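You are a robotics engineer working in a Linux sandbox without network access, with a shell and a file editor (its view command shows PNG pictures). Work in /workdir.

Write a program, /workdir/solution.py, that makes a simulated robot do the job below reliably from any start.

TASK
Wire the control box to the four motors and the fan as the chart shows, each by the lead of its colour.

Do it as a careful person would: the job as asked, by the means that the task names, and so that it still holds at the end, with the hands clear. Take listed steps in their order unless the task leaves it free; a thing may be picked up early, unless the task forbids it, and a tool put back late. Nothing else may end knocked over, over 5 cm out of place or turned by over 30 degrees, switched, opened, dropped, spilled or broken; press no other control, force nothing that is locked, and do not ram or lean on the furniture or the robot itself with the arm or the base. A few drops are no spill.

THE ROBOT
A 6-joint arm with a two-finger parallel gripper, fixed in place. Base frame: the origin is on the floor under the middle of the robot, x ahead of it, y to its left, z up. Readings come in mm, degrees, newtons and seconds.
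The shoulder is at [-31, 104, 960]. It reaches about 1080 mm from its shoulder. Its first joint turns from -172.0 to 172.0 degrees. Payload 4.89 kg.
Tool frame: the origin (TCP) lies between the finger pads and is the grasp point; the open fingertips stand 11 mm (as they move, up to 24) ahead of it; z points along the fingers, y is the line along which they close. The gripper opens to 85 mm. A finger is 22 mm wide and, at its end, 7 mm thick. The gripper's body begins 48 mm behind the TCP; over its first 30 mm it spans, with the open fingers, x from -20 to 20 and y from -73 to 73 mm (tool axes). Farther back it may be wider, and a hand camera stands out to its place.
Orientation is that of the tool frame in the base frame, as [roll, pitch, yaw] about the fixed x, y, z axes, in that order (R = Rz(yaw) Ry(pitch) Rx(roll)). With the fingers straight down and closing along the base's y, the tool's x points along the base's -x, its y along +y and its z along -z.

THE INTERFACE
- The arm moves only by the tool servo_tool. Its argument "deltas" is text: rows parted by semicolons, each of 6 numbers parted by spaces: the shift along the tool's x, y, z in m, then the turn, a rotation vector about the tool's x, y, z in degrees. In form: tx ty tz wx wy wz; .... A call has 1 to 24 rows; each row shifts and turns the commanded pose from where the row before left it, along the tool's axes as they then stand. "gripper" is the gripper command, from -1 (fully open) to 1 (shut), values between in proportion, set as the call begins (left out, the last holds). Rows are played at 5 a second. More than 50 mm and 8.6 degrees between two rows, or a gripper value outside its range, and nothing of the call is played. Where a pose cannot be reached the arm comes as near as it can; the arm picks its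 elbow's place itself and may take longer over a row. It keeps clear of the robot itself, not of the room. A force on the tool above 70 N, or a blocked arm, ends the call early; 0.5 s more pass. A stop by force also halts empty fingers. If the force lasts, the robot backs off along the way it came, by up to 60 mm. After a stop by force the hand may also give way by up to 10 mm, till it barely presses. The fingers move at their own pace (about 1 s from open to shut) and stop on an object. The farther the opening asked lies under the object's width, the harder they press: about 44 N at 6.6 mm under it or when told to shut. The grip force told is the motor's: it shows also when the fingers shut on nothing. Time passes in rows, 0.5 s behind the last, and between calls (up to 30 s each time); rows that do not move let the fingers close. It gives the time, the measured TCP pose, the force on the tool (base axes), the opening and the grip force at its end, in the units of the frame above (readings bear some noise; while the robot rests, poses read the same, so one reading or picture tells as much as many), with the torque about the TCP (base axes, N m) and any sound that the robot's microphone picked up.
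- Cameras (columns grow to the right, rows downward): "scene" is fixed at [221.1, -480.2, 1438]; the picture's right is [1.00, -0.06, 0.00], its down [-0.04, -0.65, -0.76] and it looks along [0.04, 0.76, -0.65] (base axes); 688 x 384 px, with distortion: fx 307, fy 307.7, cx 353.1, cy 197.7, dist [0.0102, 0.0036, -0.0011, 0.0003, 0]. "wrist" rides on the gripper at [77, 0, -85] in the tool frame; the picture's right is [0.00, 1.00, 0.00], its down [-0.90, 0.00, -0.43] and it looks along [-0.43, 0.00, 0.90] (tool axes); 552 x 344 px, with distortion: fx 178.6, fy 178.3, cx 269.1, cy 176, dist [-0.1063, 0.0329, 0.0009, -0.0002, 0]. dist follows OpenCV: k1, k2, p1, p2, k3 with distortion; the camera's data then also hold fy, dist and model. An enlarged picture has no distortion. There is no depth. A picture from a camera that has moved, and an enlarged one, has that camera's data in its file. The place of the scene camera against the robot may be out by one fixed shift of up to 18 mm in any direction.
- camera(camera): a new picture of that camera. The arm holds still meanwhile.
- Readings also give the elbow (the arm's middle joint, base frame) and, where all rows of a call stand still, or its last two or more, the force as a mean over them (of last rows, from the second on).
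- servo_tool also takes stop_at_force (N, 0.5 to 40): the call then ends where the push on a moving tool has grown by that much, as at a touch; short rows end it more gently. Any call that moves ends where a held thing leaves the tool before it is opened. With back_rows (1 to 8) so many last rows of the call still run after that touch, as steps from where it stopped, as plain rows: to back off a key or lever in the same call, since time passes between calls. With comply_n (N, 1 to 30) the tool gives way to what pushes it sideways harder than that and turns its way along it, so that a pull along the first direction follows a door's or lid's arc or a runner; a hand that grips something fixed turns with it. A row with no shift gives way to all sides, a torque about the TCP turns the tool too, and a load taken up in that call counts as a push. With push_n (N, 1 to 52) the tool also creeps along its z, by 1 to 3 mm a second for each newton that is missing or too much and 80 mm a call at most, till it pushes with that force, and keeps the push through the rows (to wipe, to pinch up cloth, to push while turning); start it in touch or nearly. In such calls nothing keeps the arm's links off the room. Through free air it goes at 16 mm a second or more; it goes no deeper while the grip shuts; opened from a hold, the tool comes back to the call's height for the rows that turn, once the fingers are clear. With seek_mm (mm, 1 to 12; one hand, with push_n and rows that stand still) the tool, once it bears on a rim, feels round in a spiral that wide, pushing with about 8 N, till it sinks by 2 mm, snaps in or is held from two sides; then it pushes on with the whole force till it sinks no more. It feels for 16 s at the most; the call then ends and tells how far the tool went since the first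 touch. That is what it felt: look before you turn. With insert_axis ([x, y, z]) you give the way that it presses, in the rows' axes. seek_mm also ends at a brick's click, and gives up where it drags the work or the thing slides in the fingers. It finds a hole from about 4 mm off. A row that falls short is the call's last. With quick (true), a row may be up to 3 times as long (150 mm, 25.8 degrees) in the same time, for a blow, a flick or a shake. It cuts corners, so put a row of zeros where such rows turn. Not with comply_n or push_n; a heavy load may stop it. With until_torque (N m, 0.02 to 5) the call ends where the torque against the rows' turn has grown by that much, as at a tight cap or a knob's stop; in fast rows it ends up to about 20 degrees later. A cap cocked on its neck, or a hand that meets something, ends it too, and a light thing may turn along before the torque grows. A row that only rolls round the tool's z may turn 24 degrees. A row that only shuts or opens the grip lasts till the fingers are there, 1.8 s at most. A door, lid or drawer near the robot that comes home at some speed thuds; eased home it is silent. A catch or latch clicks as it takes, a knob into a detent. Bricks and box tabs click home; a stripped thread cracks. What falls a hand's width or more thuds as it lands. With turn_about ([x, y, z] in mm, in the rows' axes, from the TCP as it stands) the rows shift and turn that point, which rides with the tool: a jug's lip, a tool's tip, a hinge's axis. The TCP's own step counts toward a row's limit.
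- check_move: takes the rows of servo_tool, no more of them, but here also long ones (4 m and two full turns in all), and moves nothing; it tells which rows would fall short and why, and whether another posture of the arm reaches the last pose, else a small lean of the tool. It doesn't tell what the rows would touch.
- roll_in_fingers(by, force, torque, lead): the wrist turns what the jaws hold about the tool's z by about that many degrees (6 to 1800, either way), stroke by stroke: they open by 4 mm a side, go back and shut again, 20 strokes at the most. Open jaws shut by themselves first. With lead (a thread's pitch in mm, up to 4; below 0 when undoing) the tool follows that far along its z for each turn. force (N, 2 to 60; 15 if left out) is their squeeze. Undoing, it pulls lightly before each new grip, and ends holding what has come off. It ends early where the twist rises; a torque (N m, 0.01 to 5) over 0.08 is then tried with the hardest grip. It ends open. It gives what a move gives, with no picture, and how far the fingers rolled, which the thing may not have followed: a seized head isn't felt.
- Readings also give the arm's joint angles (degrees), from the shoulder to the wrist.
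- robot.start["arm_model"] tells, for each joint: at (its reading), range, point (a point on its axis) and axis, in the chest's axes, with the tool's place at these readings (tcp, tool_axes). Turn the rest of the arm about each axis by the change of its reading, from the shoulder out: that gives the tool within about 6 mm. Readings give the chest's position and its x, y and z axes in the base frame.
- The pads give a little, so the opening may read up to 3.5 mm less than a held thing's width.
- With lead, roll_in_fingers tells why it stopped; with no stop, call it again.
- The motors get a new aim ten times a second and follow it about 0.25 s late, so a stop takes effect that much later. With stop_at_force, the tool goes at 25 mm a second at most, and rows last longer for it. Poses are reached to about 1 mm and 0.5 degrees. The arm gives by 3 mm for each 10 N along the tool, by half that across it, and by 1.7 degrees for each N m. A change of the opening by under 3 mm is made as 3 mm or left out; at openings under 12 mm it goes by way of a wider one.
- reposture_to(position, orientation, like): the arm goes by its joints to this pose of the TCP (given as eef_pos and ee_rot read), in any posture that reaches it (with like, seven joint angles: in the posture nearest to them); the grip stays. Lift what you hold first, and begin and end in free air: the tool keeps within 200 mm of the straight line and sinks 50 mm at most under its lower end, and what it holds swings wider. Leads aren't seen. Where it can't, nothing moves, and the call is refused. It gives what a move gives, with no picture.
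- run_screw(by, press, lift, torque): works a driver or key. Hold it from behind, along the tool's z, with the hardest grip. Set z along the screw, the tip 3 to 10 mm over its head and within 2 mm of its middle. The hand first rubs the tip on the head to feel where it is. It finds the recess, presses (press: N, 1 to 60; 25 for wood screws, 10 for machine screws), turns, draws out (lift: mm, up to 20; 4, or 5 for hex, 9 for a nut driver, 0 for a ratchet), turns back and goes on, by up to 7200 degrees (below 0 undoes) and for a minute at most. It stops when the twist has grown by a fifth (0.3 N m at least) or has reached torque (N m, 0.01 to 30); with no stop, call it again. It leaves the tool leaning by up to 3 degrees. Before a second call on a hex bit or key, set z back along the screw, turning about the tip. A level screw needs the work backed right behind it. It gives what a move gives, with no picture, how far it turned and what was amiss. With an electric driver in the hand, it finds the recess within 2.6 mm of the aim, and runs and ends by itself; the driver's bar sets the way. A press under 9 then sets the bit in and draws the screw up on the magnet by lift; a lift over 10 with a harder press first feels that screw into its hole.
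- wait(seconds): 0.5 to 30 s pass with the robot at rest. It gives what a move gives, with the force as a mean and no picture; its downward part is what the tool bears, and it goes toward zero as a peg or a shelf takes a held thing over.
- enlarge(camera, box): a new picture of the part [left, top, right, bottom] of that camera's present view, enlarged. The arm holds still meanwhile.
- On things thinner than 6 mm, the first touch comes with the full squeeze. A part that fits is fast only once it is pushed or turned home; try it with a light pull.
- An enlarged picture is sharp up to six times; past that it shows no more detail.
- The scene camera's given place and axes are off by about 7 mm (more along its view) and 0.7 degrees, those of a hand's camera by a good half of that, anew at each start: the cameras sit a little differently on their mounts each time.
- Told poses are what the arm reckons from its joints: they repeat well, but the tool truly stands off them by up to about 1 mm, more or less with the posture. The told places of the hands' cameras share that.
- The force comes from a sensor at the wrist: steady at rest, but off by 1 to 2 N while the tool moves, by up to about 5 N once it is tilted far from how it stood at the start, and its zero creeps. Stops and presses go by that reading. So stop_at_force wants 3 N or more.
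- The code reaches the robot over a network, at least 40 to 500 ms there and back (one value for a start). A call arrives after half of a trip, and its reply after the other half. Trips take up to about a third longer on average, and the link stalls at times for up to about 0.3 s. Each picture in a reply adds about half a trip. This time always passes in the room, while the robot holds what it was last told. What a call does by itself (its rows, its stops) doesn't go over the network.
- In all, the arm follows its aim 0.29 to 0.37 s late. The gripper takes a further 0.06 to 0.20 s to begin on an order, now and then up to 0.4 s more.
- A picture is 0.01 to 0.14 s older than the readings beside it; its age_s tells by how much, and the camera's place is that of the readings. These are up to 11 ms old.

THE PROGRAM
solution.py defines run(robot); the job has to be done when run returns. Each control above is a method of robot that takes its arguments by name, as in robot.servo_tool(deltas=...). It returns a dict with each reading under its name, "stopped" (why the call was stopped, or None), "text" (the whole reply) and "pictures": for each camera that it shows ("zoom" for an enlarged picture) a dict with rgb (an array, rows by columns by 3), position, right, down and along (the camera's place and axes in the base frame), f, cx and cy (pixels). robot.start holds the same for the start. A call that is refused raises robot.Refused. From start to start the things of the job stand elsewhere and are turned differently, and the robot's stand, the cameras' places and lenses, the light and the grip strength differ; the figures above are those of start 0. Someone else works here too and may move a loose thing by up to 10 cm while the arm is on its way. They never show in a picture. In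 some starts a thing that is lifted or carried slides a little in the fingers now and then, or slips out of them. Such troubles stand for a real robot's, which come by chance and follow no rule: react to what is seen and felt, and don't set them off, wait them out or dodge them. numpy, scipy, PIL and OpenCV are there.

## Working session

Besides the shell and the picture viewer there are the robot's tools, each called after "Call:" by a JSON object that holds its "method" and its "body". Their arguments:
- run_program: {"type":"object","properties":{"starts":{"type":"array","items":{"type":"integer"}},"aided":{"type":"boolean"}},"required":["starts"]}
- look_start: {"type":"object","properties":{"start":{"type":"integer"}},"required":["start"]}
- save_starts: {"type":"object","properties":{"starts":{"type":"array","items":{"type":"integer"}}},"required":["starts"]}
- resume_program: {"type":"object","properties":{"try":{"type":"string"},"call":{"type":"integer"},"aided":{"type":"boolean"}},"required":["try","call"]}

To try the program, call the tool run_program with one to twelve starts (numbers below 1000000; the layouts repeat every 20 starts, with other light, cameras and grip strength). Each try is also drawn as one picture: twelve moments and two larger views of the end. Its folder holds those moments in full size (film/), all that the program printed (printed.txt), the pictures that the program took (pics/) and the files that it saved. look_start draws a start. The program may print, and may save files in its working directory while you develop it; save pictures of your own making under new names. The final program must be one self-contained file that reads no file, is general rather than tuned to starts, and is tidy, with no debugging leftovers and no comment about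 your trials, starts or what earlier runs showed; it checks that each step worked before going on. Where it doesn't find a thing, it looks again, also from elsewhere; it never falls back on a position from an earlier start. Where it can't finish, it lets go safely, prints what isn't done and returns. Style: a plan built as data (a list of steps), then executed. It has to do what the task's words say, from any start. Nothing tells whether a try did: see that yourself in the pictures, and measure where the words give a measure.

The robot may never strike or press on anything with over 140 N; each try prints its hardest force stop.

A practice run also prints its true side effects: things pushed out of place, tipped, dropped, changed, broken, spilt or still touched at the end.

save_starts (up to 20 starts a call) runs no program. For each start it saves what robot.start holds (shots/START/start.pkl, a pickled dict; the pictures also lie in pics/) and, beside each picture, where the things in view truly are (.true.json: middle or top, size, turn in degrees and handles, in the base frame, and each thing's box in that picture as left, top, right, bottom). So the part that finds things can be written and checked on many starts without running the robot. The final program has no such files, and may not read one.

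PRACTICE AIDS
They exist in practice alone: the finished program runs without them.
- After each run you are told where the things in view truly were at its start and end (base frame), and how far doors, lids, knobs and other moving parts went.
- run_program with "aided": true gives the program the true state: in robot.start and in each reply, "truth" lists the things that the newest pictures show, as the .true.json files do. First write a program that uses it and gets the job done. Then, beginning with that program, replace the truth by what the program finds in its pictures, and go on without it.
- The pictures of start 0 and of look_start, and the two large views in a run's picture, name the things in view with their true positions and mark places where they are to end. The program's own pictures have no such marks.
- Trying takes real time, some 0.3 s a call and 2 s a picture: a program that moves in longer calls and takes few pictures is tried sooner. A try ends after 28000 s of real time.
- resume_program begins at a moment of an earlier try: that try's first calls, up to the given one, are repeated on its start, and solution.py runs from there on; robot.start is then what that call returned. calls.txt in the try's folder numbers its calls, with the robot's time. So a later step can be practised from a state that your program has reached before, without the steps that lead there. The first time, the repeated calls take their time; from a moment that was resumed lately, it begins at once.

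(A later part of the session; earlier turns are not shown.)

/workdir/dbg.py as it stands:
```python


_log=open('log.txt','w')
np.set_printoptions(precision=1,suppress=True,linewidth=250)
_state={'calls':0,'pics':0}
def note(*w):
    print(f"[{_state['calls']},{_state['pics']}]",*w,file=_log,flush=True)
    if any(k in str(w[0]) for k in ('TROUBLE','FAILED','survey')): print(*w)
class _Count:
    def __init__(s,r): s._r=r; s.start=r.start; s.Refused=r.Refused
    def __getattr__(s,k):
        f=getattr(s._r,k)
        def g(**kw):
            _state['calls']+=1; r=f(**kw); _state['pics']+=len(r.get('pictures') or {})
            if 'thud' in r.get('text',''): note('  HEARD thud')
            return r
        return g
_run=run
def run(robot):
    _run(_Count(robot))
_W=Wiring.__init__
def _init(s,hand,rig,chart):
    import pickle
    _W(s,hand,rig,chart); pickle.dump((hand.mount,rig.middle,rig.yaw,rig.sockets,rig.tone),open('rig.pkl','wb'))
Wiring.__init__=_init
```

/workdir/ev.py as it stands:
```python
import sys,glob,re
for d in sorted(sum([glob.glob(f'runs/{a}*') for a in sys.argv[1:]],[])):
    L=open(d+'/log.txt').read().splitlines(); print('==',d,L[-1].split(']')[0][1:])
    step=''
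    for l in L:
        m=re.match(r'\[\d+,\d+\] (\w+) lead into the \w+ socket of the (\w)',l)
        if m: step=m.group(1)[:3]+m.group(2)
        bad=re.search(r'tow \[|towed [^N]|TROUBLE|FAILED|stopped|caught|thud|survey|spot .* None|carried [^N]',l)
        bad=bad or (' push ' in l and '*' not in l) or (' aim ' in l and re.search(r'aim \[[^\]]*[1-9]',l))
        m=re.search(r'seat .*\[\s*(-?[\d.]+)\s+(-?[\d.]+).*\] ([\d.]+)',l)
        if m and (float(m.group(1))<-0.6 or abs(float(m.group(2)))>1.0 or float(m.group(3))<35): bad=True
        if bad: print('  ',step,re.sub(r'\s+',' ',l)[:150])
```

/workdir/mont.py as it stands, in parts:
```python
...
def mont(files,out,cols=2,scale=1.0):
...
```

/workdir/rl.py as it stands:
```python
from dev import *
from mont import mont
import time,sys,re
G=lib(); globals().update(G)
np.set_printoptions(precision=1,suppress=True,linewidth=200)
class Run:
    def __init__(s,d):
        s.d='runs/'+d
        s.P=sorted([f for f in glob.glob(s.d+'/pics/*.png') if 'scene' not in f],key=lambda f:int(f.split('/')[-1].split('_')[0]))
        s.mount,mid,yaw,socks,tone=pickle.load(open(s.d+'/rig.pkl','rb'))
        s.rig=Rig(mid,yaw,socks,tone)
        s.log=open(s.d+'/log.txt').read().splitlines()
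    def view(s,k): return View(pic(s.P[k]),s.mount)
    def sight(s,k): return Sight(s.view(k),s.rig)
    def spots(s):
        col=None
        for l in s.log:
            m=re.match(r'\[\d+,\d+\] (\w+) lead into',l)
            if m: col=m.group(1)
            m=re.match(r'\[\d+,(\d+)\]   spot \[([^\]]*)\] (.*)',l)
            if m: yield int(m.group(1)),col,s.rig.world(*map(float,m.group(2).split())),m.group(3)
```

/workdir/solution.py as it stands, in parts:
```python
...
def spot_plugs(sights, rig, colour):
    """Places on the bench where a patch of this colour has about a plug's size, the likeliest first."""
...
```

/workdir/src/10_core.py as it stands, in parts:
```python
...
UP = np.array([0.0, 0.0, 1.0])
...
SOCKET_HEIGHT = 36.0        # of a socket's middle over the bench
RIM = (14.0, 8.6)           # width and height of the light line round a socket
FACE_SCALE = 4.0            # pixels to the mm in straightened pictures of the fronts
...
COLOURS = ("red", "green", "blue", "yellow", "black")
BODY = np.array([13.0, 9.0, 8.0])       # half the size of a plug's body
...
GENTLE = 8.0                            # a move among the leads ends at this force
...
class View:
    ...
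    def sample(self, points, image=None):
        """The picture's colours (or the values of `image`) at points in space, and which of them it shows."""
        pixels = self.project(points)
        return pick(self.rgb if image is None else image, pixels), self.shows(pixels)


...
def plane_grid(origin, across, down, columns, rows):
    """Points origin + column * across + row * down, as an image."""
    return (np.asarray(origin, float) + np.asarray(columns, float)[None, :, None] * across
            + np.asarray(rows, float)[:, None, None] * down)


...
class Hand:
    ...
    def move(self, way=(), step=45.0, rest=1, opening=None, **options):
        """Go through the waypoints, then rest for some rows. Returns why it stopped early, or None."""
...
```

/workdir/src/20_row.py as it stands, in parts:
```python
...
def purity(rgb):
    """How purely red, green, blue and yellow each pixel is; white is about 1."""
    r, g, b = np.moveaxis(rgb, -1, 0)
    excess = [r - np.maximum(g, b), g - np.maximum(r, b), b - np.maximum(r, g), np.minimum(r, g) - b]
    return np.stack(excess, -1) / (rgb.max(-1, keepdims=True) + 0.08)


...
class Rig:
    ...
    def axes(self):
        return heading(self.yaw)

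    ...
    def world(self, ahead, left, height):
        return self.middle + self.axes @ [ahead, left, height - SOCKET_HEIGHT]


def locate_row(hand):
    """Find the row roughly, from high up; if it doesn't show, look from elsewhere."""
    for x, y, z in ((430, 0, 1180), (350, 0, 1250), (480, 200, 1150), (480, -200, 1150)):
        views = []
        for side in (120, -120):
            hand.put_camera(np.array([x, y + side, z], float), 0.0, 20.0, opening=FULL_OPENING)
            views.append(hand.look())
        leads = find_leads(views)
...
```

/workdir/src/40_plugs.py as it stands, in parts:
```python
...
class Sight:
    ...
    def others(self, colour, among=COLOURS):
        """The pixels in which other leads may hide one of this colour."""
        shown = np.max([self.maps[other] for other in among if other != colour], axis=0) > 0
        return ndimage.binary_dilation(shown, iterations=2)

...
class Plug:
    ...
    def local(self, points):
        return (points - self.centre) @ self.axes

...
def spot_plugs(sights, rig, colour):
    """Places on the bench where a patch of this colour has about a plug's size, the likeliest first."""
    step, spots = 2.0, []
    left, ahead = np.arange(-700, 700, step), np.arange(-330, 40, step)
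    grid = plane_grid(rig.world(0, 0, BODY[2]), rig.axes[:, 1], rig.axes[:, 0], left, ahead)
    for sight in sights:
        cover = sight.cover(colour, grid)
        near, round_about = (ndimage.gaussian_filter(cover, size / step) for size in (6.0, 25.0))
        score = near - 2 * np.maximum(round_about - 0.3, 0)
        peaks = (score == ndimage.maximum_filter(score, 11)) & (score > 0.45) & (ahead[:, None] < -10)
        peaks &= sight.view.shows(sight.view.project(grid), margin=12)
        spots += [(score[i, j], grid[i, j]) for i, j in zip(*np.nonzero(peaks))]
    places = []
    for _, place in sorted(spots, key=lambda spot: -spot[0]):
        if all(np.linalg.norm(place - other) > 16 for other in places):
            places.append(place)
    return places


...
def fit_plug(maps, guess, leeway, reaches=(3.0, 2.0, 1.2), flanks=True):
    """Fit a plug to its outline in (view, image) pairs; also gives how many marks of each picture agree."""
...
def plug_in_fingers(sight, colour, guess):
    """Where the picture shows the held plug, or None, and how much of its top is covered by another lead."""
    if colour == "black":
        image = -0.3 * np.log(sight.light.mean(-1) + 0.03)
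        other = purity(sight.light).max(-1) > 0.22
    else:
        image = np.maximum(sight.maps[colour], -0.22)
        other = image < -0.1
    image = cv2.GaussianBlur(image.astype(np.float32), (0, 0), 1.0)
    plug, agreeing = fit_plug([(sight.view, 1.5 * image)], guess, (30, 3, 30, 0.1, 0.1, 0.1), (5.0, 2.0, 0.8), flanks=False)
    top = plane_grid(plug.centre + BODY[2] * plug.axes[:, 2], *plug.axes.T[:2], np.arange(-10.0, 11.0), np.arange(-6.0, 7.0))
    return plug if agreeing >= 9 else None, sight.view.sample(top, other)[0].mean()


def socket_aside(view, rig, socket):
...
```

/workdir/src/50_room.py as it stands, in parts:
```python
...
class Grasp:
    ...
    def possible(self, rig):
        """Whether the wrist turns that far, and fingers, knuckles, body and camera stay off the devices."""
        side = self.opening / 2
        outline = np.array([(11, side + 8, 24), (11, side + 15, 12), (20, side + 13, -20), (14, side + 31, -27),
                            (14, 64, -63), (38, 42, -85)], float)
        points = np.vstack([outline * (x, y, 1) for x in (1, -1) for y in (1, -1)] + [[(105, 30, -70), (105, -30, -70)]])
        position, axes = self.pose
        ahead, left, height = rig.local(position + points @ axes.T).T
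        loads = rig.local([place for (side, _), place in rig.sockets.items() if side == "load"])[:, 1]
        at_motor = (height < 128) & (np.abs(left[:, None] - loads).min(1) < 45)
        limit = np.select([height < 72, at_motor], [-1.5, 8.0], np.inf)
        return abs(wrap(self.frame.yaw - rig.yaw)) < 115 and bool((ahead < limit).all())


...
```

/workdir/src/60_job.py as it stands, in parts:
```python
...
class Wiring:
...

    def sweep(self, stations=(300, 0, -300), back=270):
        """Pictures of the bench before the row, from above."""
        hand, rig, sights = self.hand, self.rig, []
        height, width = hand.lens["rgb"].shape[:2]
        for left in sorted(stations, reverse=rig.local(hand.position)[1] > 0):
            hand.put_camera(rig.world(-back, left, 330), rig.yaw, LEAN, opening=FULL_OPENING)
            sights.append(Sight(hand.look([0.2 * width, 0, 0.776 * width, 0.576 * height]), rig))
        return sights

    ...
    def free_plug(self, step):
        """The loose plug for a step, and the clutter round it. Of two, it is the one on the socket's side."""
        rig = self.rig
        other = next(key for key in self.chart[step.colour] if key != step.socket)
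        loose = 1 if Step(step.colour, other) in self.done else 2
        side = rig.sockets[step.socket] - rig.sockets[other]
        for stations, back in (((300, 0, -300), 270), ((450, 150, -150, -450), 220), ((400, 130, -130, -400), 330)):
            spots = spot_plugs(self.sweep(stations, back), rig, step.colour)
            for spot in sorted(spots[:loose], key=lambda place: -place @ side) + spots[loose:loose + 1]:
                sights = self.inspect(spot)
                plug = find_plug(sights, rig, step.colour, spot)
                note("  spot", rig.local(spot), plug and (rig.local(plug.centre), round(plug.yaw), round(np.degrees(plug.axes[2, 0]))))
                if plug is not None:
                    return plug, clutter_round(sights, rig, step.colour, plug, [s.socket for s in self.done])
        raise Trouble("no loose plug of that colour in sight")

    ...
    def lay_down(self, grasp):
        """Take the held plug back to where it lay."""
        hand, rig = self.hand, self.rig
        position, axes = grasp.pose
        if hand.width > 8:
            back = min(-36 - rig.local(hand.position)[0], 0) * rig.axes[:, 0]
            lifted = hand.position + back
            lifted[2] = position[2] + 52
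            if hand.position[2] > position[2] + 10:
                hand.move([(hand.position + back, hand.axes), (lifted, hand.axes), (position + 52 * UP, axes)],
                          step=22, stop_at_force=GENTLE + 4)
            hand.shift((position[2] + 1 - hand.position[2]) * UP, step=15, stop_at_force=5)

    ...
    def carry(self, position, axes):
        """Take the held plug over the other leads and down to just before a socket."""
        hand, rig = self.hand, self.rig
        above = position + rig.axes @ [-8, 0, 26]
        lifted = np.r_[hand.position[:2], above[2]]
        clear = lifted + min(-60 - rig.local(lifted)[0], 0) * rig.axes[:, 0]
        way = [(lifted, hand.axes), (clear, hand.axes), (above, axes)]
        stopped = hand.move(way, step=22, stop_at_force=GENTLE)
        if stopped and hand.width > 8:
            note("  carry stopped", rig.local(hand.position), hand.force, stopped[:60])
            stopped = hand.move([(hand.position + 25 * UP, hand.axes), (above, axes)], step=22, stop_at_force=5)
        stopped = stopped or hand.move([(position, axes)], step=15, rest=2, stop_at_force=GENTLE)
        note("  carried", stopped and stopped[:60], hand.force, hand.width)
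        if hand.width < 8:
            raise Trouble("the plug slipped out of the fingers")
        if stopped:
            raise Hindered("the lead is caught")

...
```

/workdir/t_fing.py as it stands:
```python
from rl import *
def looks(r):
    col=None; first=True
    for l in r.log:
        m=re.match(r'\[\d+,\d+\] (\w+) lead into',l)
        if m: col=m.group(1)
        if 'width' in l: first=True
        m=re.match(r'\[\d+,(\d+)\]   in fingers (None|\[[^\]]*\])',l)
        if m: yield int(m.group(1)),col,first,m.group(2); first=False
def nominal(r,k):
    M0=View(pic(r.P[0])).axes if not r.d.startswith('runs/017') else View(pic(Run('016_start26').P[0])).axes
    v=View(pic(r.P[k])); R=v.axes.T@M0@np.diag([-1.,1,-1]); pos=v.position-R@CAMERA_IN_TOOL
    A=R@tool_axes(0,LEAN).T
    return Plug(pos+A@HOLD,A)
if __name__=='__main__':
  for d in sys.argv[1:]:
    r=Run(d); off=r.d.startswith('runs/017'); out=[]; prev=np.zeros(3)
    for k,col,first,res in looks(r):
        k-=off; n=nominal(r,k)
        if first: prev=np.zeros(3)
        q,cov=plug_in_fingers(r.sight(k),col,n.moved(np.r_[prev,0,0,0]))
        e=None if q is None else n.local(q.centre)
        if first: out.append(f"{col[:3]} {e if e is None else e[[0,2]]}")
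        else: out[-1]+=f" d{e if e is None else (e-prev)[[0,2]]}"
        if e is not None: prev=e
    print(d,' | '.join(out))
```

View /workdir/pics/v1.png

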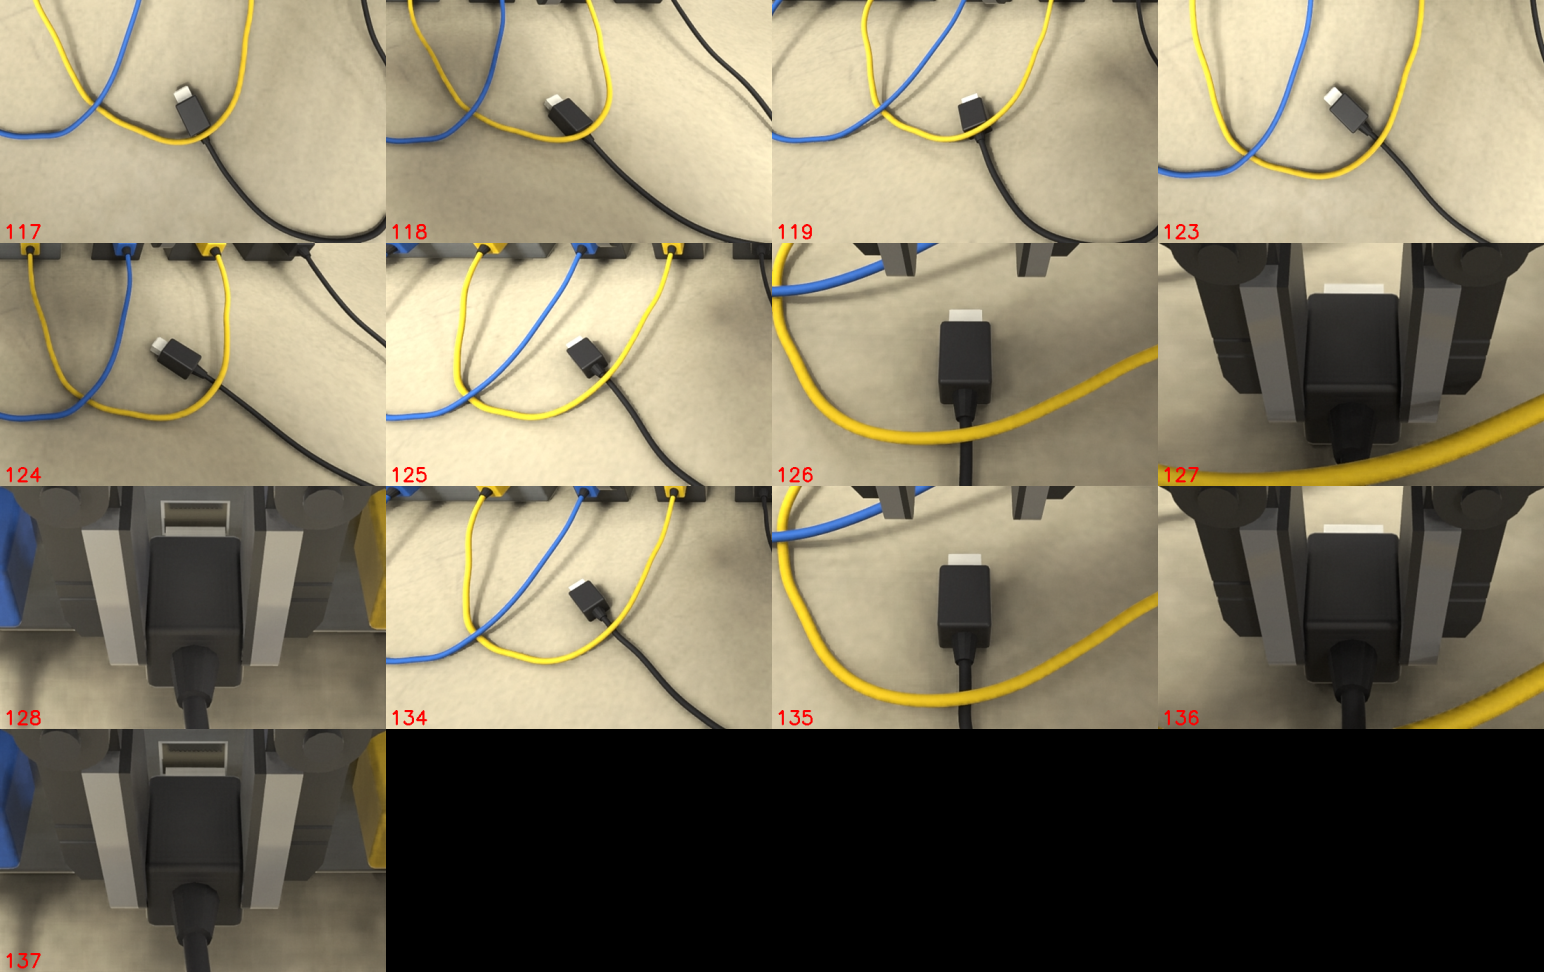

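```bash
cd /workdir && python - <<'E'
s=open('src/40_plugs.py').read()
a=s.index('    if colour == "black":\n        image = -0.3'); b=s.index('    top = plane_grid(plug.centre + BODY[2]')
s=s[:a]+'''    if colour == "black":
        image = -0.3 * np.log(sight.light.mean(-1) + 0.03)
        other = purity(sight.light).max(-1) > 0.22
    else:
        image = sight.maps[colour]
        other = image < -0.1
    image = 1.5 * cv2.GaussianBlur(image.astype(np.float32), (0, 0), 1.0)
    image[sight.others(colour, COLOURS[:-1])] = np.nan
    near, far = (fit_plug([(sight.view, image)], guess, (30, 3, 30, 0.1, 0.1, 0.1), (reach, 2.0, 0.8), flanks=False)
                 for reach in (2.0, 5.0))
    plug, agreeing = far if far[1] > near[1] + 2 else near
'''+s[b:]
s=s.replace("np.arange(-330, 40, step)","np.arange(-330, 90, step)")
s=s.replace("(score > 0.45) & (ahead[:, None] < -10)","(score > 0.45) & ((ahead[:, None] < -10) | rig.beside(left, 8.0))")
open('src/40_plugs.py','w').write(s)

s=open('src/20_row.py').read()
s=s.replace('''        return self.middle + self.axes @ [ahead, left, height - SOCKET_HEIGHT]
''','''        return self.middle + self.axes @ [ahead, left, height - SOCKET_HEIGHT]

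    def beside(self, left, gap):
        """Whether a place this far to the left lies past the row's ends by at least `gap`."""
        return np.abs(left) > self.local(list(self.sockets.values()))[:, 1].max() + LOAD_WIDTH / 2 + gap

    def before(self, point, gap):
        """The point, drawn back until it is at least `gap` before the fronts."""
        return point + min(-gap - self.local(point)[0], 0) * self.axes[:, 0]
''',1)
open('src/20_row.py','w').write(s)
s=open('src/10_core.py').read()
s=s.replace('''RIM = (14.0''','''LOAD_WIDTH = 62.0           # of the widest motor or fan
RIM = (14.0''',1)
open('src/10_core.py','w').write(s)
s=open('src/50_room.py').read()
s=s.replace("bool((ahead < limit).all())","bool(np.all((ahead < limit) | rig.beside(left, 6.0)))")
open('src/50_room.py','w').write(s)
E
cat > t_top.py <<'E'
from rl import *
r=Run('018_start35'); rig=r.rig
ims=[]
for k,pl in ((57,0),(56,0)):
  v=r.view(k)
  g=plane_grid(rig.world(0,-315,0),-rig.axes[:,1],-UP,np.arange(-60,60,0.25),np.arange(-130,10,0.25))
  ims.append(v.sample(g)[0][...,::-1].astype(np.uint8))
for k in (3,9):
  v=r.view(k)
  for y in (315,-315):
    g=plane_grid(rig.world(0,y,0),-rig.axes[:,1],-UP,np.arange(-60,60,0.25),np.arange(-130,10,0.25))
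    c,seen=v.sample(g)
    if seen.mean()>0.3: ims.append(c[...,::-1].astype(np.uint8))
for im in ims:
  for x in range(0,480,40): cv2.line(im,(x,530),(x,560),(0,0,255),1)
mont(ims,'pics/v1.png',4,0.7)
E
python t_top.py; python t_fing.py 018_start27 017_start26 016_start26 018_start30
```

```text
018_start27 gre [ 0.3 -1.2] d[-0.5  0.4] | gre [ 1.1 -1.3] d[-0.5  0.4] | red [ 0.7 -1.5] d[-0.5  0.4] | red [ 1.4 -0.8] d[-0.4  0.4] | yel [ 0.9 -1.3] d[-0.5  0.5] | blu [-0.1 -0.7] d[-0.5  0.4] | yel [ 0.7 -0.4] d[-0.3  0.2] | blu [ 0.9 -0.9] d[-0.7  0.6] | bla [ 1.1 -1.8] d[-0.4  0.3] | bla [ 1.9 -2. ] d[-0.1  0.1] | bla [ 2.9 -1.9] d[-0.2  0.1]
017_start26 blu [ 1.  -0.7] d[-0.2  0.1] | blu [ 0.4 -1.3] d[-0.6  0.4] | red [ 0.2 -1.1] d[-0.5  0.3] | red [ 1.5 -1. ] d[ 0.1 -0. ] | bla [ 1.3 -1. ] d[-0.3  0.2] | bla [ 1. -1.] d[-0.6  0.4]
016_start26 gre [ 1.6 -1.2] d[-0.5  0.4] | gre [ 0.4 -1.1] d[-0.5  0.3] | yel [ 0.3 -1.5] d[-0.5  0.3] | yel [ 0.6 -1.4] d[-0.4  0.3] | blu [ 0.2 -0.3] d[-0.5  0.3] | red [ 0.9 -1.1] d[-0.5  0.3] | red [ 0.7 -1.6] d[-0.2  0.1] | bla [ 1.1 -1.7] d[-2.2  1.7] | bla [ 1.1 -1.6] d[-0.6  0.4]
018_start30 gre [ 0.7 -1.8] d[-0.5  0.4] | gre [ 0.9 -1.8] d[-1.   0.8] | red [ 0.8 -1. ] d[-0.9  0.7] | red [ 1.4 -1.9] d[-0.2  0.1] | blu [ 0.8 -0.9] d[-1.2  1.1] | blu [ 0.3 -0.9] d[-0.3  0.2] | bla [ 1.8 -1.5] d[-0.4  0.3] | yel [-0.3 -0.8] d[-0.4  0.3] | yel [ 0.9 -1.5] d[-0.4  0.3] | bla [ 2.5 -2.5] d[-0.4  0.3]
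```

View /workdir/pics/v1.png

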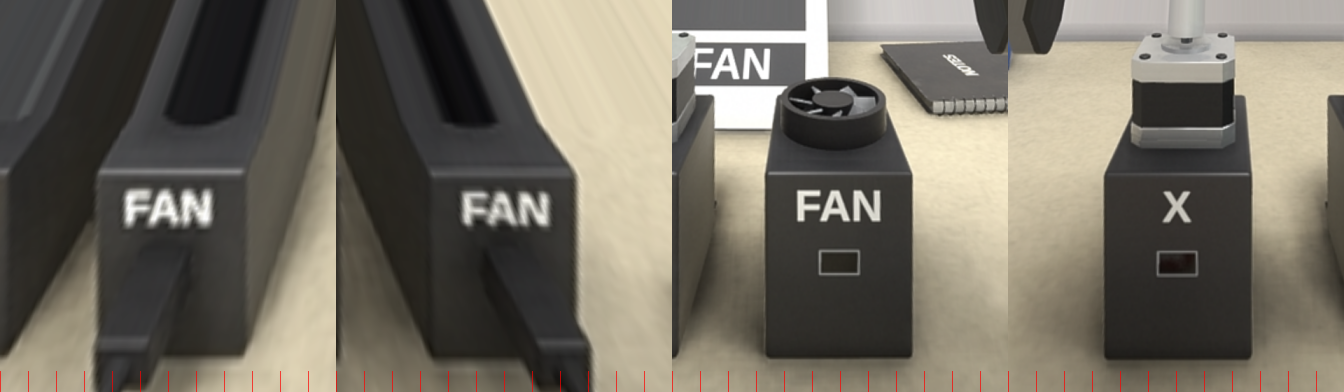

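```bash
cd /workdir && python - <<'E'
s=open('src/10_core.py').read()
s=s.replace("LOAD_WIDTH = 62.0           # of the widest motor or fan","LOAD_WIDTH = 52.0           # of the base of a motor or the fan")
open('src/10_core.py','w').write(s)
s=open('src/50_room.py').read()
s=s.replace("points = np.vstack([outline * (x, y, 1) for x in (1, -1) for y in (1, -1)] + [[(105, 30, -70), (105, -30, -70)]])",
"camera = [(105, 30, -70), (105, -30, -70)]\n        points = np.vstack([outline * (x, y, 1) for x in (-1, 0, 1) for y in (-1, -0.5, 0, 0.5, 1)] + [camera])")
open('src/50_room.py','w').write(s)
s=open('src/60_job.py').read()
s=s.replace("def sweep(self, stations=(300, 0, -300), back=270):","def sweep(self, stations=(300, 0, -300), back=250):")
s=s.replace('''        for stations, back in (((300, 0, -300), 270), ((450, 150, -150, -450), 220), ((400, 130, -130, -400), 330)):
            spots = spot_plugs(self.sweep(stations, back), rig, step.colour)
''','''        searches = (((300, 0, -300), 250, loose), ((450, 150, -150, -450), 190, loose), ((400, 130, -130, -400), 290, 1))
        for stations, back, fewest in searches:
            spots = spot_plugs(self.sweep(stations, back), rig, step.colour)
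            if len(spots) < fewest:
                continue
''')
s=s.replace('''            back = min(-36 - rig.local(hand.position)[0], 0) * rig.axes[:, 0]
            lifted = hand.position + back
            lifted[2] = position[2] + 52
            if hand.position[2] > position[2] + 10:
                hand.move([(hand.position + back, hand.axes), (lifted, hand.axes), (position + 52 * UP, axes)],
                          step=22, stop_at_force=GENTLE + 4)
''','''            back, above = rig.before(hand.position, 36), position + 52 * UP
            way = [(back, hand.axes), (np.r_[back[:2], above[2]], hand.axes), (rig.before(above, 60), axes), (above, axes)]
            if hand.position[2] > position[2] + 10:
                hand.move(way, step=22, stop_at_force=GENTLE + 4)
''')
s=s.replace('''        clear = lifted + min(-60 - rig.local(lifted)[0], 0) * rig.axes[:, 0]
        way = [(lifted, hand.axes), (clear, hand.axes), (above, axes)]
''','''        way = [(lifted, hand.axes), (rig.before(lifted, 60), hand.axes), (above, axes)]
''')
open('src/60_job.py','w').write(s)
E
cat > t_spot.py <<'E'
from rl import *
for d,ks in (('018_start35',[(18,19,20),(51,52,53),(54,55,56,57)]),('016_start26',[(18,19,20),(84,85,86,87)]),('018_start29',[(18,19,20)])):
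  r=Run(d)
  for k in ks:
    S=[r.sight(j) for j in k]
    for c in ('black','blue'): print(d,k,c,[r.rig.local(p)[:2] for p in spot_plugs(S,r.rig,c)])
E
python t_spot.py; cat src/*.py dbg.py > solution.py
```

```text
018_start35 (18, 19, 20) black [array([ -54., -346.]), array([  -8., -406.])]
018_start35 (18, 19, 20) blue [array([-146.,  -12.]), array([-100.,   46.])]
018_start35 (51, 52, 53) black [array([  -6., -404.])]
018_start35 (51, 52, 53) blue [array([-146.,  -12.]), array([-100.,   46.])]
018_start35 (54, 55, 56, 57) black [array([  -8., -404.])]
018_start35 (54, 55, 56, 57) blue [array([-102.,   48.]), array([-146.,  -14.])]
016_start26 (18, 19, 20) black [array([-142., -288.]), array([-174., -356.])]
016_start26 (18, 19, 20) blue [array([-64.,  52.]), array([-90., -18.]), array([-126.,   -8.])]
016_start26 (84, 85, 86, 87) black [array([-174., -356.]), array([-142., -288.])]
016_start26 (84, 85, 86, 87) blue [array([-52., 124.]), array([ -30., -116.])]
018_start29 (18, 19, 20) black [array([ -72., -328.]), array([-108., -394.])]
018_start29 (18, 19, 20) blue [array([-60.,   4.]), array([-96., -64.]), array([-92.,  16.]), array([-128.,  -50.])]
```

Call:
{"method": "run_program", "body": {"starts": [36,37,38,39,40,48,55,46]}}

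```text
start 36: the program ran to its end; ended at 721 s after 414 calls; force stops 0; side effects: none; picture: runs/019_start36/film.png
truly, at the start (base frame, mm): red lead middle [578.0, 339.0, 743.0]; red plug middle [661.0, 420.0, 748.0], turned -65.0 degrees; red plug middle [693.0, 351.0, 748.0], turned -65.0 degrees; green lead middle [518.0, 211.0, 743.0]; green plug middle [633.0, 227.0, 748.0], turned -101.0 degrees; green plug middle [618.0, 152.0, 748.0], turned -101.0 degrees; blue lead middle [605.0, 41.0, 743.0]; blue plug middle [711.0, 89.0, 748.0], turned -85.0 degrees; blue plug middle [718.0, 14.0, 748.0], turned -85.0 degrees; yellow lead middle [532.0, -76.0, 743.0]; yellow plug middle [648.0, -77.0, 748.0], turned -109.0 degrees; yellow plug middle [622.0, -148.0, 748.0], turned -109.0 degrees; black lead middle [594.0, -205.0, 743.0]; black plug middle [704.0, -151.0, 748.0], turned -94.0 degrees; black plug middle [699.0, -227.0, 748.0], turned -94.0 degrees
truly, at the end (base frame, mm): red lead middle [651.0, 241.0, 761.0]; red plug middle [747.0, 360.0, 776.0], turned -90.0 degrees; red plug middle [747.0, 124.0, 776.0], turned -90.0 degrees; green lead middle [640.0, 217.0, 756.0]; green plug middle [747.0, 265.0, 776.0], turned -90.0 degrees; green plug middle [747.0, 168.0, 776.0], turned -90.0 degrees; blue lead middle [644.0, -9.0, 756.0]; blue plug middle [747.0, 80.0, 776.0], turned -90.0 degrees; blue plug middle [747.0, -100.0, 776.0], turned -90.0 degrees; yellow lead middle [646.0, -99.0, 753.0]; yellow plug middle [746.0, -8.0, 775.0], turned -89.0 degrees; yellow plug middle [747.0, -185.0, 776.0], turned -90.0 degrees; black lead middle [672.0, -120.0, 762.0]; black plug middle [746.0, 36.0, 775.0], turned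 -90.0 degrees; black plug middle [747.0, -270.0, 776.0], turned -91.0 degrees

start 37: the program ran to its end; ended at 646 s after 400 calls; force stops 0; side effects: none; picture: runs/019_start37/film.png
truly, at the start (base frame, mm): red lead middle [693.0, 147.0, 743.0]; red plug middle [766.0, 237.0, 748.0], turned -58.0 degrees; red plug middle [806.0, 173.0, 748.0], turned -58.0 degrees; green lead middle [591.0, -59.0, 743.0]; green plug middle [701.0, -25.0, 748.0], turned -92.0 degrees; green plug middle [699.0, -101.0, 748.0], turned -92.0 degrees; blue lead middle [659.0, -121.0, 744.0]; blue plug middle [770.0, -108.0, 748.0], turned -99.0 degrees; blue plug middle [758.0, -183.0, 748.0], turned -99.0 degrees; yellow lead middle [638.0, -329.0, 744.0]; yellow plug middle [723.0, -251.0, 748.0], turned -64.0 degrees; yellow plug middle [751.0, -313.0, 748.0], turned -63.0 degrees; black lead middle [690.0, -413.0, 743.0]; black plug middle [807.0, -410.0, 748.0], turned -104.0 degrees; black plug middle [782.0, -481.0, 748.0], turned -109.0 degrees
truly, at the end (base frame, mm): red lead middle [751.0, 91.0, 760.0]; red plug middle [847.0, 210.0, 776.0], turned -90.0 degrees; red plug middle [847.0, -25.0, 776.0], turned -90.0 degrees; green lead middle [749.0, 36.0, 757.0]; green plug middle [847.0, 115.0, 776.0], turned -90.0 degrees; green plug middle [847.0, 18.0, 776.0], turned -89.0 degrees; blue lead middle [761.0, -122.0, 760.0]; blue plug middle [847.0, -70.0, 776.0], turned -91.0 degrees; blue plug middle [847.0, -250.0, 776.0], turned -90.0 degrees; yellow lead middle [744.0, -245.0, 756.0]; yellow plug middle [847.0, -158.0, 776.0], turned -90.0 degrees; yellow plug middle [847.0, -335.0, 776.0], turned -90.0 degrees; black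 lead middle [772.0, -266.0, 766.0]; black plug middle [847.0, -114.0, 776.0], turned -90.0 degrees; black plug middle [847.0, -420.0, 776.0], turned -90.0 degrees

start 38: the program ran to its end; ended at 667 s after 399 calls; force stops 0; side effects: none; picture: runs/019_start38/film.png
truly, at the start (base frame, mm): red lead middle [498.0, 271.0, 743.0]; red plug middle [604.0, 318.0, 748.0], turned -85.0 degrees; red plug middle [610.0, 242.0, 748.0], turned -85.0 degrees; green lead middle [598.0, 71.0, 743.0]; green plug middle [705.0, 116.0, 748.0], turned -86.0 degrees; green plug middle [710.0, 40.0, 748.0], turned -86.0 degrees; blue lead middle [562.0, -133.0, 743.0]; blue plug middle [650.0, -61.0, 748.0], turned -68.0 degrees; blue plug middle [679.0, -131.0, 748.0], turned -72.0 degrees; yellow lead middle [534.0, -224.0, 744.0]; yellow plug middle [639.0, -165.0, 748.0], turned -77.0 degrees; yellow plug middle [645.0, -252.0, 748.0], turned -83.0 degrees; black lead middle [596.0, -251.0, 744.0]; black plug middle [712.0, -260.0, 748.0], turned -111.0 degrees; black plug middle [681.0, -328.0, 748.0], turned -115.0 degrees
truly, at the end (base frame, mm): red lead middle [651.0, 142.0, 761.0]; red plug middle [747.0, 260.0, 776.0], turned -90.0 degrees; red plug middle [747.0, 24.0, 776.0], turned -90.0 degrees; green lead middle [640.0, 119.0, 756.0]; green plug middle [747.0, 165.0, 776.0], turned -90.0 degrees; green plug middle [747.0, 68.0, 776.0], turned -90.0 degrees; blue lead middle [644.0, -111.0, 756.0]; blue plug middle [747.0, -20.0, 776.0], turned -90.0 degrees; blue plug middle [747.0, -200.0, 776.0], turned -90.0 degrees; yellow lead middle [657.0, -217.0, 761.0]; yellow plug middle [747.0, -108.0, 776.0], turned -90.0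 degrees; yellow plug middle [747.0, -285.0, 776.0], turned -90.0 degrees; black lead middle [672.0, -217.0, 763.0]; black plug middle [747.0, -64.0, 776.0], turned -89.0 degrees; black plug middle [747.0, -370.0, 776.0], turned -90.0 degrees

start 39: the program ran to its end; ended at 671 s after 412 calls; force stops 0; side effects: none; picture: runs/019_start39/film.png
truly, at the start (base frame, mm): red lead middle [501.0, 243.0, 743.0]; red plug middle [612.0, 277.0, 748.0], turned -92.0 degrees; red plug middle [609.0, 201.0, 748.0], turned -92.0 degrees; green lead middle [536.0, 81.0, 743.0]; green plug middle [648.0, 110.0, 748.0], turned -94.0 degrees; green plug middle [642.0, 35.0, 748.0], turned -94.0 degrees; blue lead middle [588.0, -59.0, 743.0]; blue plug middle [701.0, -33.0, 748.0], turned -96.0 degrees; blue plug middle [693.0, -108.0, 748.0], turned -96.0 degrees; yellow lead middle [511.0, -141.0, 743.0]; yellow plug middle [626.0, -156.0, 748.0], turned -117.0 degrees; yellow plug middle [592.0, -224.0, 748.0], turned -117.0 degrees; black lead middle [533.0, -329.0, 743.0]; black plug middle [640.0, -285.0, 748.0], turned -87.0 degrees; black plug middle [644.0, -361.0, 748.0], turned -87.0 degrees
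truly, at the end (base frame, mm): red lead middle [651.0, 142.0, 761.0]; red plug middle [747.0, 260.0, 776.0], turned -90.0 degrees; red plug middle [747.0, 24.0, 776.0], turned -90.0 degrees; green lead middle [640.0, 119.0, 756.0]; green plug middle [747.0, 165.0, 776.0], turned -90.0 degrees; green plug middle [747.0, 69.0, 776.0], turned -90.0 degrees; blue lead middle [644.0, -110.0, 757.0]; blue plug middle [747.0, -20.0, 776.0], turned -90.0 degrees; blue plug middle [747.0, -199.0, 776.0], turned -90.0 degrees; yellow lead middle [644.0, -191.0, 756.0]; yellow plug middle [747.0, -108.0, 776.0], turned -90.0 degrees; yellow plug middle [747.0, -285.0, 776.0], turned -90.0 degrees; black lead middle [672.0, -216.0, 764.0]; black plug middle [747.0, -64.0, 776.0], turned -90.0 degrees; black plug middle [747.0, -370.0, 776.0], turned -91.0 degrees

start 40: the program ran to its end; ended at 795 s after 460 calls; force stops 0; side effects: none; picture: runs/019_start40/film.png
truly, at the start (base frame, mm): red lead middle [534.0, 335.0, 743.0]; red plug middle [631.0, 396.0, 748.0], turned -78.0 degrees; red plug middle [650.0, 322.0, 748.0], turned -76.0 degrees; green lead middle [494.0, 224.0, 743.0]; green plug middle [605.0, 257.0, 748.0], turned -90.0 degrees; green plug middle [601.0, 184.0, 748.0], turned -95.0 degrees; blue lead middle [547.0, 38.0, 743.0]; blue plug middle [647.0, 97.0, 748.0], turned -79.0 degrees; blue plug middle [662.0, 23.0, 748.0], turned -79.0 degrees; yellow lead middle [457.0, -132.0, 743.0]; yellow plug middle [554.0, -69.0, 748.0], turned -77.0 degrees; yellow plug middle [572.0, -143.0, 748.0], turned -77.0 degrees; black lead middle [552.0, -217.0, 743.0]; black plug middle [655.0, -163.0, 748.0], turned -81.0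 degrees; black plug middle [666.0, -238.0, 748.0], turned -81.0 degrees
truly, at the end (base frame, mm): red lead middle [601.0, 242.0, 760.0]; red plug middle [697.0, 360.0, 776.0], turned -90.0 degrees; red plug middle [696.0, 125.0, 775.0], turned -90.0 degrees; green lead middle [590.0, 218.0, 756.0]; green plug middle [697.0, 265.0, 776.0], turned -90.0 degrees; green plug middle [697.0, 169.0, 776.0], turned -90.0 degrees; blue lead middle [594.0, -8.0, 757.0]; blue plug middle [697.0, 80.0, 776.0], turned -90.0 degrees; blue plug middle [697.0, -100.0, 776.0], turned -90.0 degrees; yellow lead middle [594.0, -93.0, 756.0]; yellow plug middle [697.0, -8.0, 776.0], turned -90.0 degrees; yellow plug middle [696.0, -185.0, 776.0], turned -89.0 degrees; black lead middle [621.0, -116.0, 766.0]; black plug middle [697.0, 36.0, 776.0], turned -90.0 degrees; black plug middle [697.0, -269.0, 776.0], turned -92.0 degrees

start 48: the program ran to its end; ended at 778 s after 446 calls; force stops 0; side effects: none; picture: runs/019_start48/film.png
truly, at the start (base frame, mm): red lead middle [659.0, 388.0, 743.0]; red plug middle [773.0, 411.0, 748.0], turned -98.0 degrees; red plug middle [762.0, 336.0, 748.0], turned -98.0 degrees; green lead middle [612.0, 278.0, 743.0]; green plug middle [727.0, 289.0, 748.0], turned -103.0 degrees; green plug middle [710.0, 215.0, 748.0], turned -103.0 degrees; blue lead middle [701.0, 90.0, 743.0]; blue plug middle [799.0, 153.0, 748.0], turned -77.0 degrees; blue plug middle [817.0, 79.0, 748.0], turned -77.0 degrees; yellow lead middle [679.0, -136.0, 743.0]; yellow plug middle [770.0, -64.0, 748.0], turned -70.0 degrees; yellow plug middle [795.0, -136.0, 748.0], turned -70.0 degrees; black lead middle [621.0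, -226.0, 744.0]; black plug middle [729.0, -179.0, 748.0], turned -84.0 degrees; black plug middle [732.0, -259.0, 748.0], turned -89.0 degrees
truly, at the end (base frame, mm): red lead middle [751.0, 293.0, 761.0]; red plug middle [847.0, 410.0, 776.0], turned -90.0 degrees; red plug middle [847.0, 175.0, 776.0], turned -90.0 degrees; green lead middle [740.0, 267.0, 756.0]; green plug middle [847.0, 316.0, 776.0], turned -90.0 degrees; green plug middle [847.0, 219.0, 776.0], turned -90.0 degrees; blue lead middle [744.0, 40.0, 757.0]; blue plug middle [847.0, 130.0, 776.0], turned -90.0 degrees; blue plug middle [847.0, -50.0, 776.0], turned -90.0 degrees; yellow lead middle [744.0, -46.0, 756.0]; yellow plug middle [847.0, 42.0, 776.0], turned -90.0 degrees; yellow plug middle [847.0, -135.0, 776.0], turned -91.0 degrees; black lead middle [772.0, -66.0, 766.0]; black plug middle [847.0, 86.0, 776.0], turned -89.0 degrees; black plug middle [847.0, -220.0, 776.0], turned -90.0 degrees

start 55: the program ran to its end; ended at 651 s after 403 calls; force stops 0; side effects: none; picture: runs/019_start55/film.png
truly, at the start (base frame, mm): red lead middle [542.0, 366.0, 744.0]; red plug middle [651.0, 415.0, 748.0], turned -83.0 degrees; red plug middle [651.0, 341.0, 748.0], turned -83.0 degrees; green lead middle [538.0, 268.0, 745.0]; green plug middle [651.0, 287.0, 748.0], turned -98.0 degrees; green plug middle [641.0, 213.0, 748.0], turned -100.0 degrees; blue lead middle [492.0, 168.0, 743.0]; blue plug middle [608.0, 144.0, 748.0], turned -120.0 degrees; blue plug middle [565.0, 81.0, 748.0], turned -123.0 degrees; yellow lead middle [555.0, -55.0, 743.0]; yellow plug middle [663.0, -13.0, 748.0], turned -88.0 degrees; yellow plug middle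 [666.0, -89.0, 748.0], turned -88.0 degrees; black lead middle [593.0, -346.0, 743.0]; black plug middle [658.0, -250.0, 748.0], turned -54.0 degrees; black plug middle [703.0, -312.0, 748.0], turned -54.0 degrees
truly, at the end (base frame, mm): red lead middle [602.0, 293.0, 758.0]; red plug middle [697.0, 410.0, 776.0], turned -90.0 degrees; red plug middle [697.0, 174.0, 776.0], turned -91.0 degrees; green lead middle [590.0, 263.0, 757.0]; green plug middle [697.0, 315.0, 776.0], turned -90.0 degrees; green plug middle [697.0, 218.0, 776.0], turned -90.0 degrees; blue lead middle [594.0, 41.0, 757.0]; blue plug middle [697.0, 130.0, 776.0], turned -90.0 degrees; blue plug middle [697.0, -50.0, 776.0], turned -91.0 degrees; yellow lead middle [594.0, -45.0, 756.0]; yellow plug middle [697.0, 42.0, 776.0], turned -90.0 degrees; yellow plug middle [697.0, -135.0, 776.0], turned -90.0 degrees; black lead middle [622.0, -67.0, 766.0]; black plug middle [697.0, 86.0, 776.0], turned -89.0 degrees; black plug middle [697.0, -220.0, 776.0], turned -90.0 degrees

start 46: the program ran to its end; ended at 682 s after 421 calls; force stops 0; side effects: none; picture: runs/019_start46/film.png
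truly, at the start (base frame, mm): red lead middle [590.0, 521.0, 743.0]; red plug middle [704.0, 502.0, 748.0], turned -119.0 degrees; red plug middle [668.0, 435.0, 748.0], turned -119.0 degrees; green lead middle [506.0, 164.0, 743.0]; green plug middle [617.0, 199.0, 748.0], turned -92.0 degrees; green plug middle [614.0, 123.0, 748.0], turned -92.0 degrees; blue lead middle [577.0, 145.0, 744.0]; blue plug middle [695.0, 147.0, 748.0], turned -111.0 degrees; blue plug middle [668.0, 76.0, 748.0], turned -111.0 degrees; yellow lead middle [571.0, -68.0, 743.0]; yellow plug middle [687.0, -67.0, 748.0], turned -109.0 degrees; yellow plug middle [663.0, -139.0, 748.0], turned -109.0 degrees; black lead middle [503.0, -182.0, 743.0]; black plug middle [618.0, -194.0, 748.0], turned -115.0 degrees; black plug middle [586.0, -263.0, 748.0], turned -115.0 degrees
truly, at the end (base frame, mm): red lead middle [651.0, 291.0, 761.0]; red plug middle [747.0, 410.0, 776.0], turned -90.0 degrees; red plug middle [747.0, 174.0, 776.0], turned -90.0 degrees; green lead middle [640.0, 263.0, 756.0]; green plug middle [747.0, 315.0, 776.0], turned -90.0 degrees; green plug middle [747.0, 218.0, 776.0], turned -91.0 degrees; blue lead middle [644.0, 37.0, 757.0]; blue plug middle [747.0, 130.0, 776.0], turned -90.0 degrees; blue plug middle [747.0, -50.0, 776.0], turned -91.0 degrees; yellow lead middle [644.0, -47.0, 755.0]; yellow plug middle [747.0, 42.0, 775.0], turned -90.0 degrees; yellow plug middle [747.0, -135.0, 776.0], turned -90.0 degrees; black lead middle [671.0, -66.0, 765.0]; black plug middle [747.0, 86.0, 776.0], turned -89.0 degrees; black plug middle [747.0, -220.0, 776.0], turned -90.0 degrees
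```

```bash
cd /workdir; python ev.py 019; python - <<'E'
import cv2
a=cv2.imread('/workdir/runs/019_start40/film.png'); print(a.shape)
E
ls runs/019_start40/film | tail -4
```

```text
== runs/019_start36 407,138
   blul [216,77] tow [-8. -0. 0.] 0 25.0 0 0 by [-20. 10. 0.] 0
== runs/019_start37 393,132
== runs/019_start38 392,132
== runs/019_start39 405,138
   yelb [251,89] tow [ 0. -4. 0.] 0 33.0 79 79 by [10. 30. 0.] 0
== runs/019_start40 453,150
   blul [188,68] tow [-8. -0. 0.] 0 25.0 0 0 by [-20. -0. 0.] 0
   blab [304,104] tow [ 0. -8. 0.] 0 41.0 93 93 by [-0. 30. 0.] 0
   blab [310,104] towed stopped in row 3: [ 2.4 -4.7 -1.2]
   blab [325,110] tow [ 0. -8. 0.] 0 41.0 117 117 by [-50. -30. 0.] 0
== runs/019_start46 414,138
   blub [216,77] tow [-8. 0. -0.] 0 25.0 73 73 by [-30. 20. 0.] 0
   redl [316,107] aim [0.5 0. 0.5] 0.9 [ 0.1 -0.4 -0.1]
== runs/019_start48 439,147
   blul [188,68] tow [-8. 0. 0.] 0 25.0 0 0 by [-20. 0. 0.] 0
   redb [307,104] tow [-0. -4. 0.] 0 33.0 73 73 by [ 0. 20. 0.] 0
   redb [327,110] spot [ 16. 350. 8.] None
== runs/019_start55 396,135
   redb [247,86] spot [ 16. 350. 8.] None
(1000, 1280, 3)
08_475s.png
09_621s.png
10_691s.png
11_795s.png
```

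View /workdir/runs/019_start40/film.png

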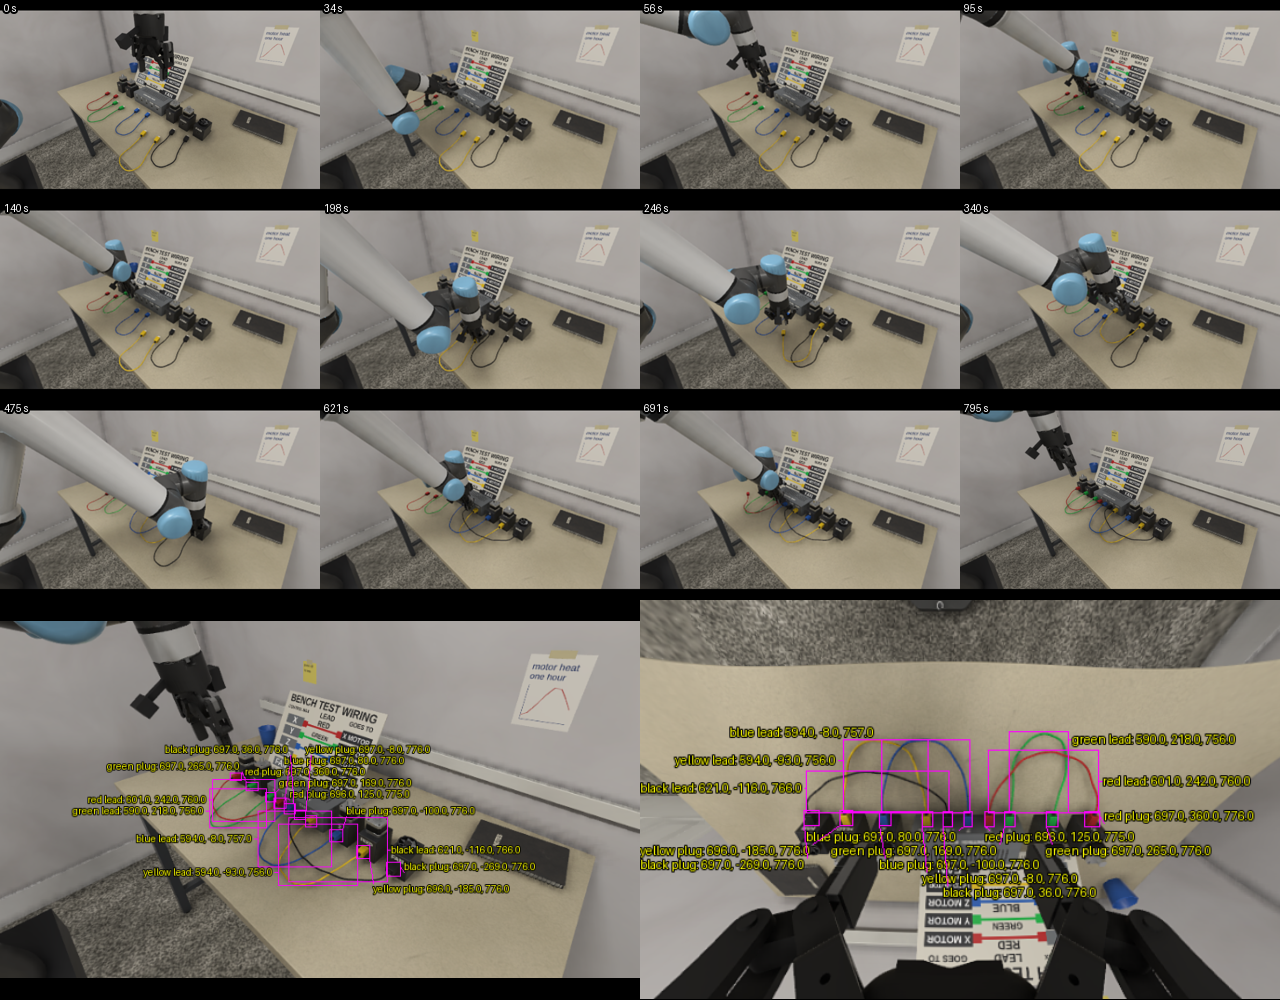

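```bash
cd /workdir && cat > t_push.py <<'E'
import re,sys
def show(d,steps):
    L=open(f'runs/{d}/log.txt').read().splitlines(); step=''
    for l in L:
        m=re.search(r'(\w+) lead into the \w+ socket of the (\w)',l)
        if m: step=m.group(1)[:3]+m.group(2)
        if step in steps and (' push ' in l or ' seat ' in l): print(d,step,re.sub(r'.*of the \w+|\s+',' ',l)[:120])
show('016_start21',['greb','grel']);show('016_start22',['greb']);show('018_start32',['grel','greb']);show('019_start36',['yelb','blab','yell','blal']);show('019_start40',['redb','yell','redl'])
E
python t_push.py; ls runs/019_start36; grep -m3 -n "snap" -r runs/019_start36/*.txt | head
```

```text
016_start21 grel [65,29] push -7.5/11 -5.0/17 -3.4/22 2.2/13* 2.5/20 [2.5 0.2 0.4]
016_start21 greb [95,38] push -6.7/7 -4.5/14 -0.9/17* 0.1/17 [ 0.1 0. -0.3]
016_start21 greb   [-0.1 0.4 0. ] 54.0
016_start21 grel   [0.7 0.1 0. ] 53.0
016_start22 greb [97,38] push -7.3/12 -5.2/17 -4.1/24 -0.6/23* 0.2/26 [ 0.2 -0.2 -0.4]
016_start22 greb   [-0.4 0.1 0. ] 52.0
018_start32 grel [135,50] push -5.9/5 -4.2/12 -0.5/14* 0.5/15 [0.5 0.5 0.3]
018_start32 greb [165,59] push -6.0/5 -4.0/11 0.3/9* 0.6/16 [0.6 0.3 0.1]
018_start32 greb   [ 0.3 -0. 0. ] 52.0
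018_start32 grel   [0.3 0.4 0. ] 50.0
019_start36 yelb [134,50] push -5.4/5 -3.5/11 0.6/9* 0.6/17 [0.6 0.5 0.2]
019_start36 yell [164,59] push -7.1/11 -3.5/16 -1.7/18* -1.5/26 [-1.5 0. 0.4]
019_start36 blal [287,98] push -6.7/8 -3.9/15 -0.3/15* 0.6/17 [ 0.6 -0.2 0.3]
019_start36 blab [317,107] push -6.1/7 -4.3/14 -0.0/14* 0.5/17 [ 0.5 0.4 -0.5]
019_start36 yelb   [-0.4 -0.3 0. ] 52.0
019_start36 yell   [ 0.4 -0.3 0. ] 48.0
019_start36 blab   [-0.1 0.2 0. ] 46.0
019_start36 blal   [0.1 0.2 0. ] 45.0
019_start40 yell [136,50] push -6.5/7 -4.6/13 -0.2/14* 0.6/16 [ 0.6 -0.2 -0.1]
019_start40 redb [399,131] push -6.4/7 -4.5/13 -1.2/16 -0.5/17* 0.7/25 [ 0.7 0.1 -0. ]
019_start40 redl [429,140] push -6.2/7 -4.1/13 0.2/11* 0.3/17 [0.3 0.3 0.1]
019_start40 redb   [-0.2 0.4 -0. ] 54.0
019_start40 redl   [0.6 0.3 0. ] 54.0
019_start40 yell   [ 0.4 -0.5 0. ] 53.0
calls.txt
film
film.png
log.txt
pics
printed.txt
rig.pkl
solution.py
```

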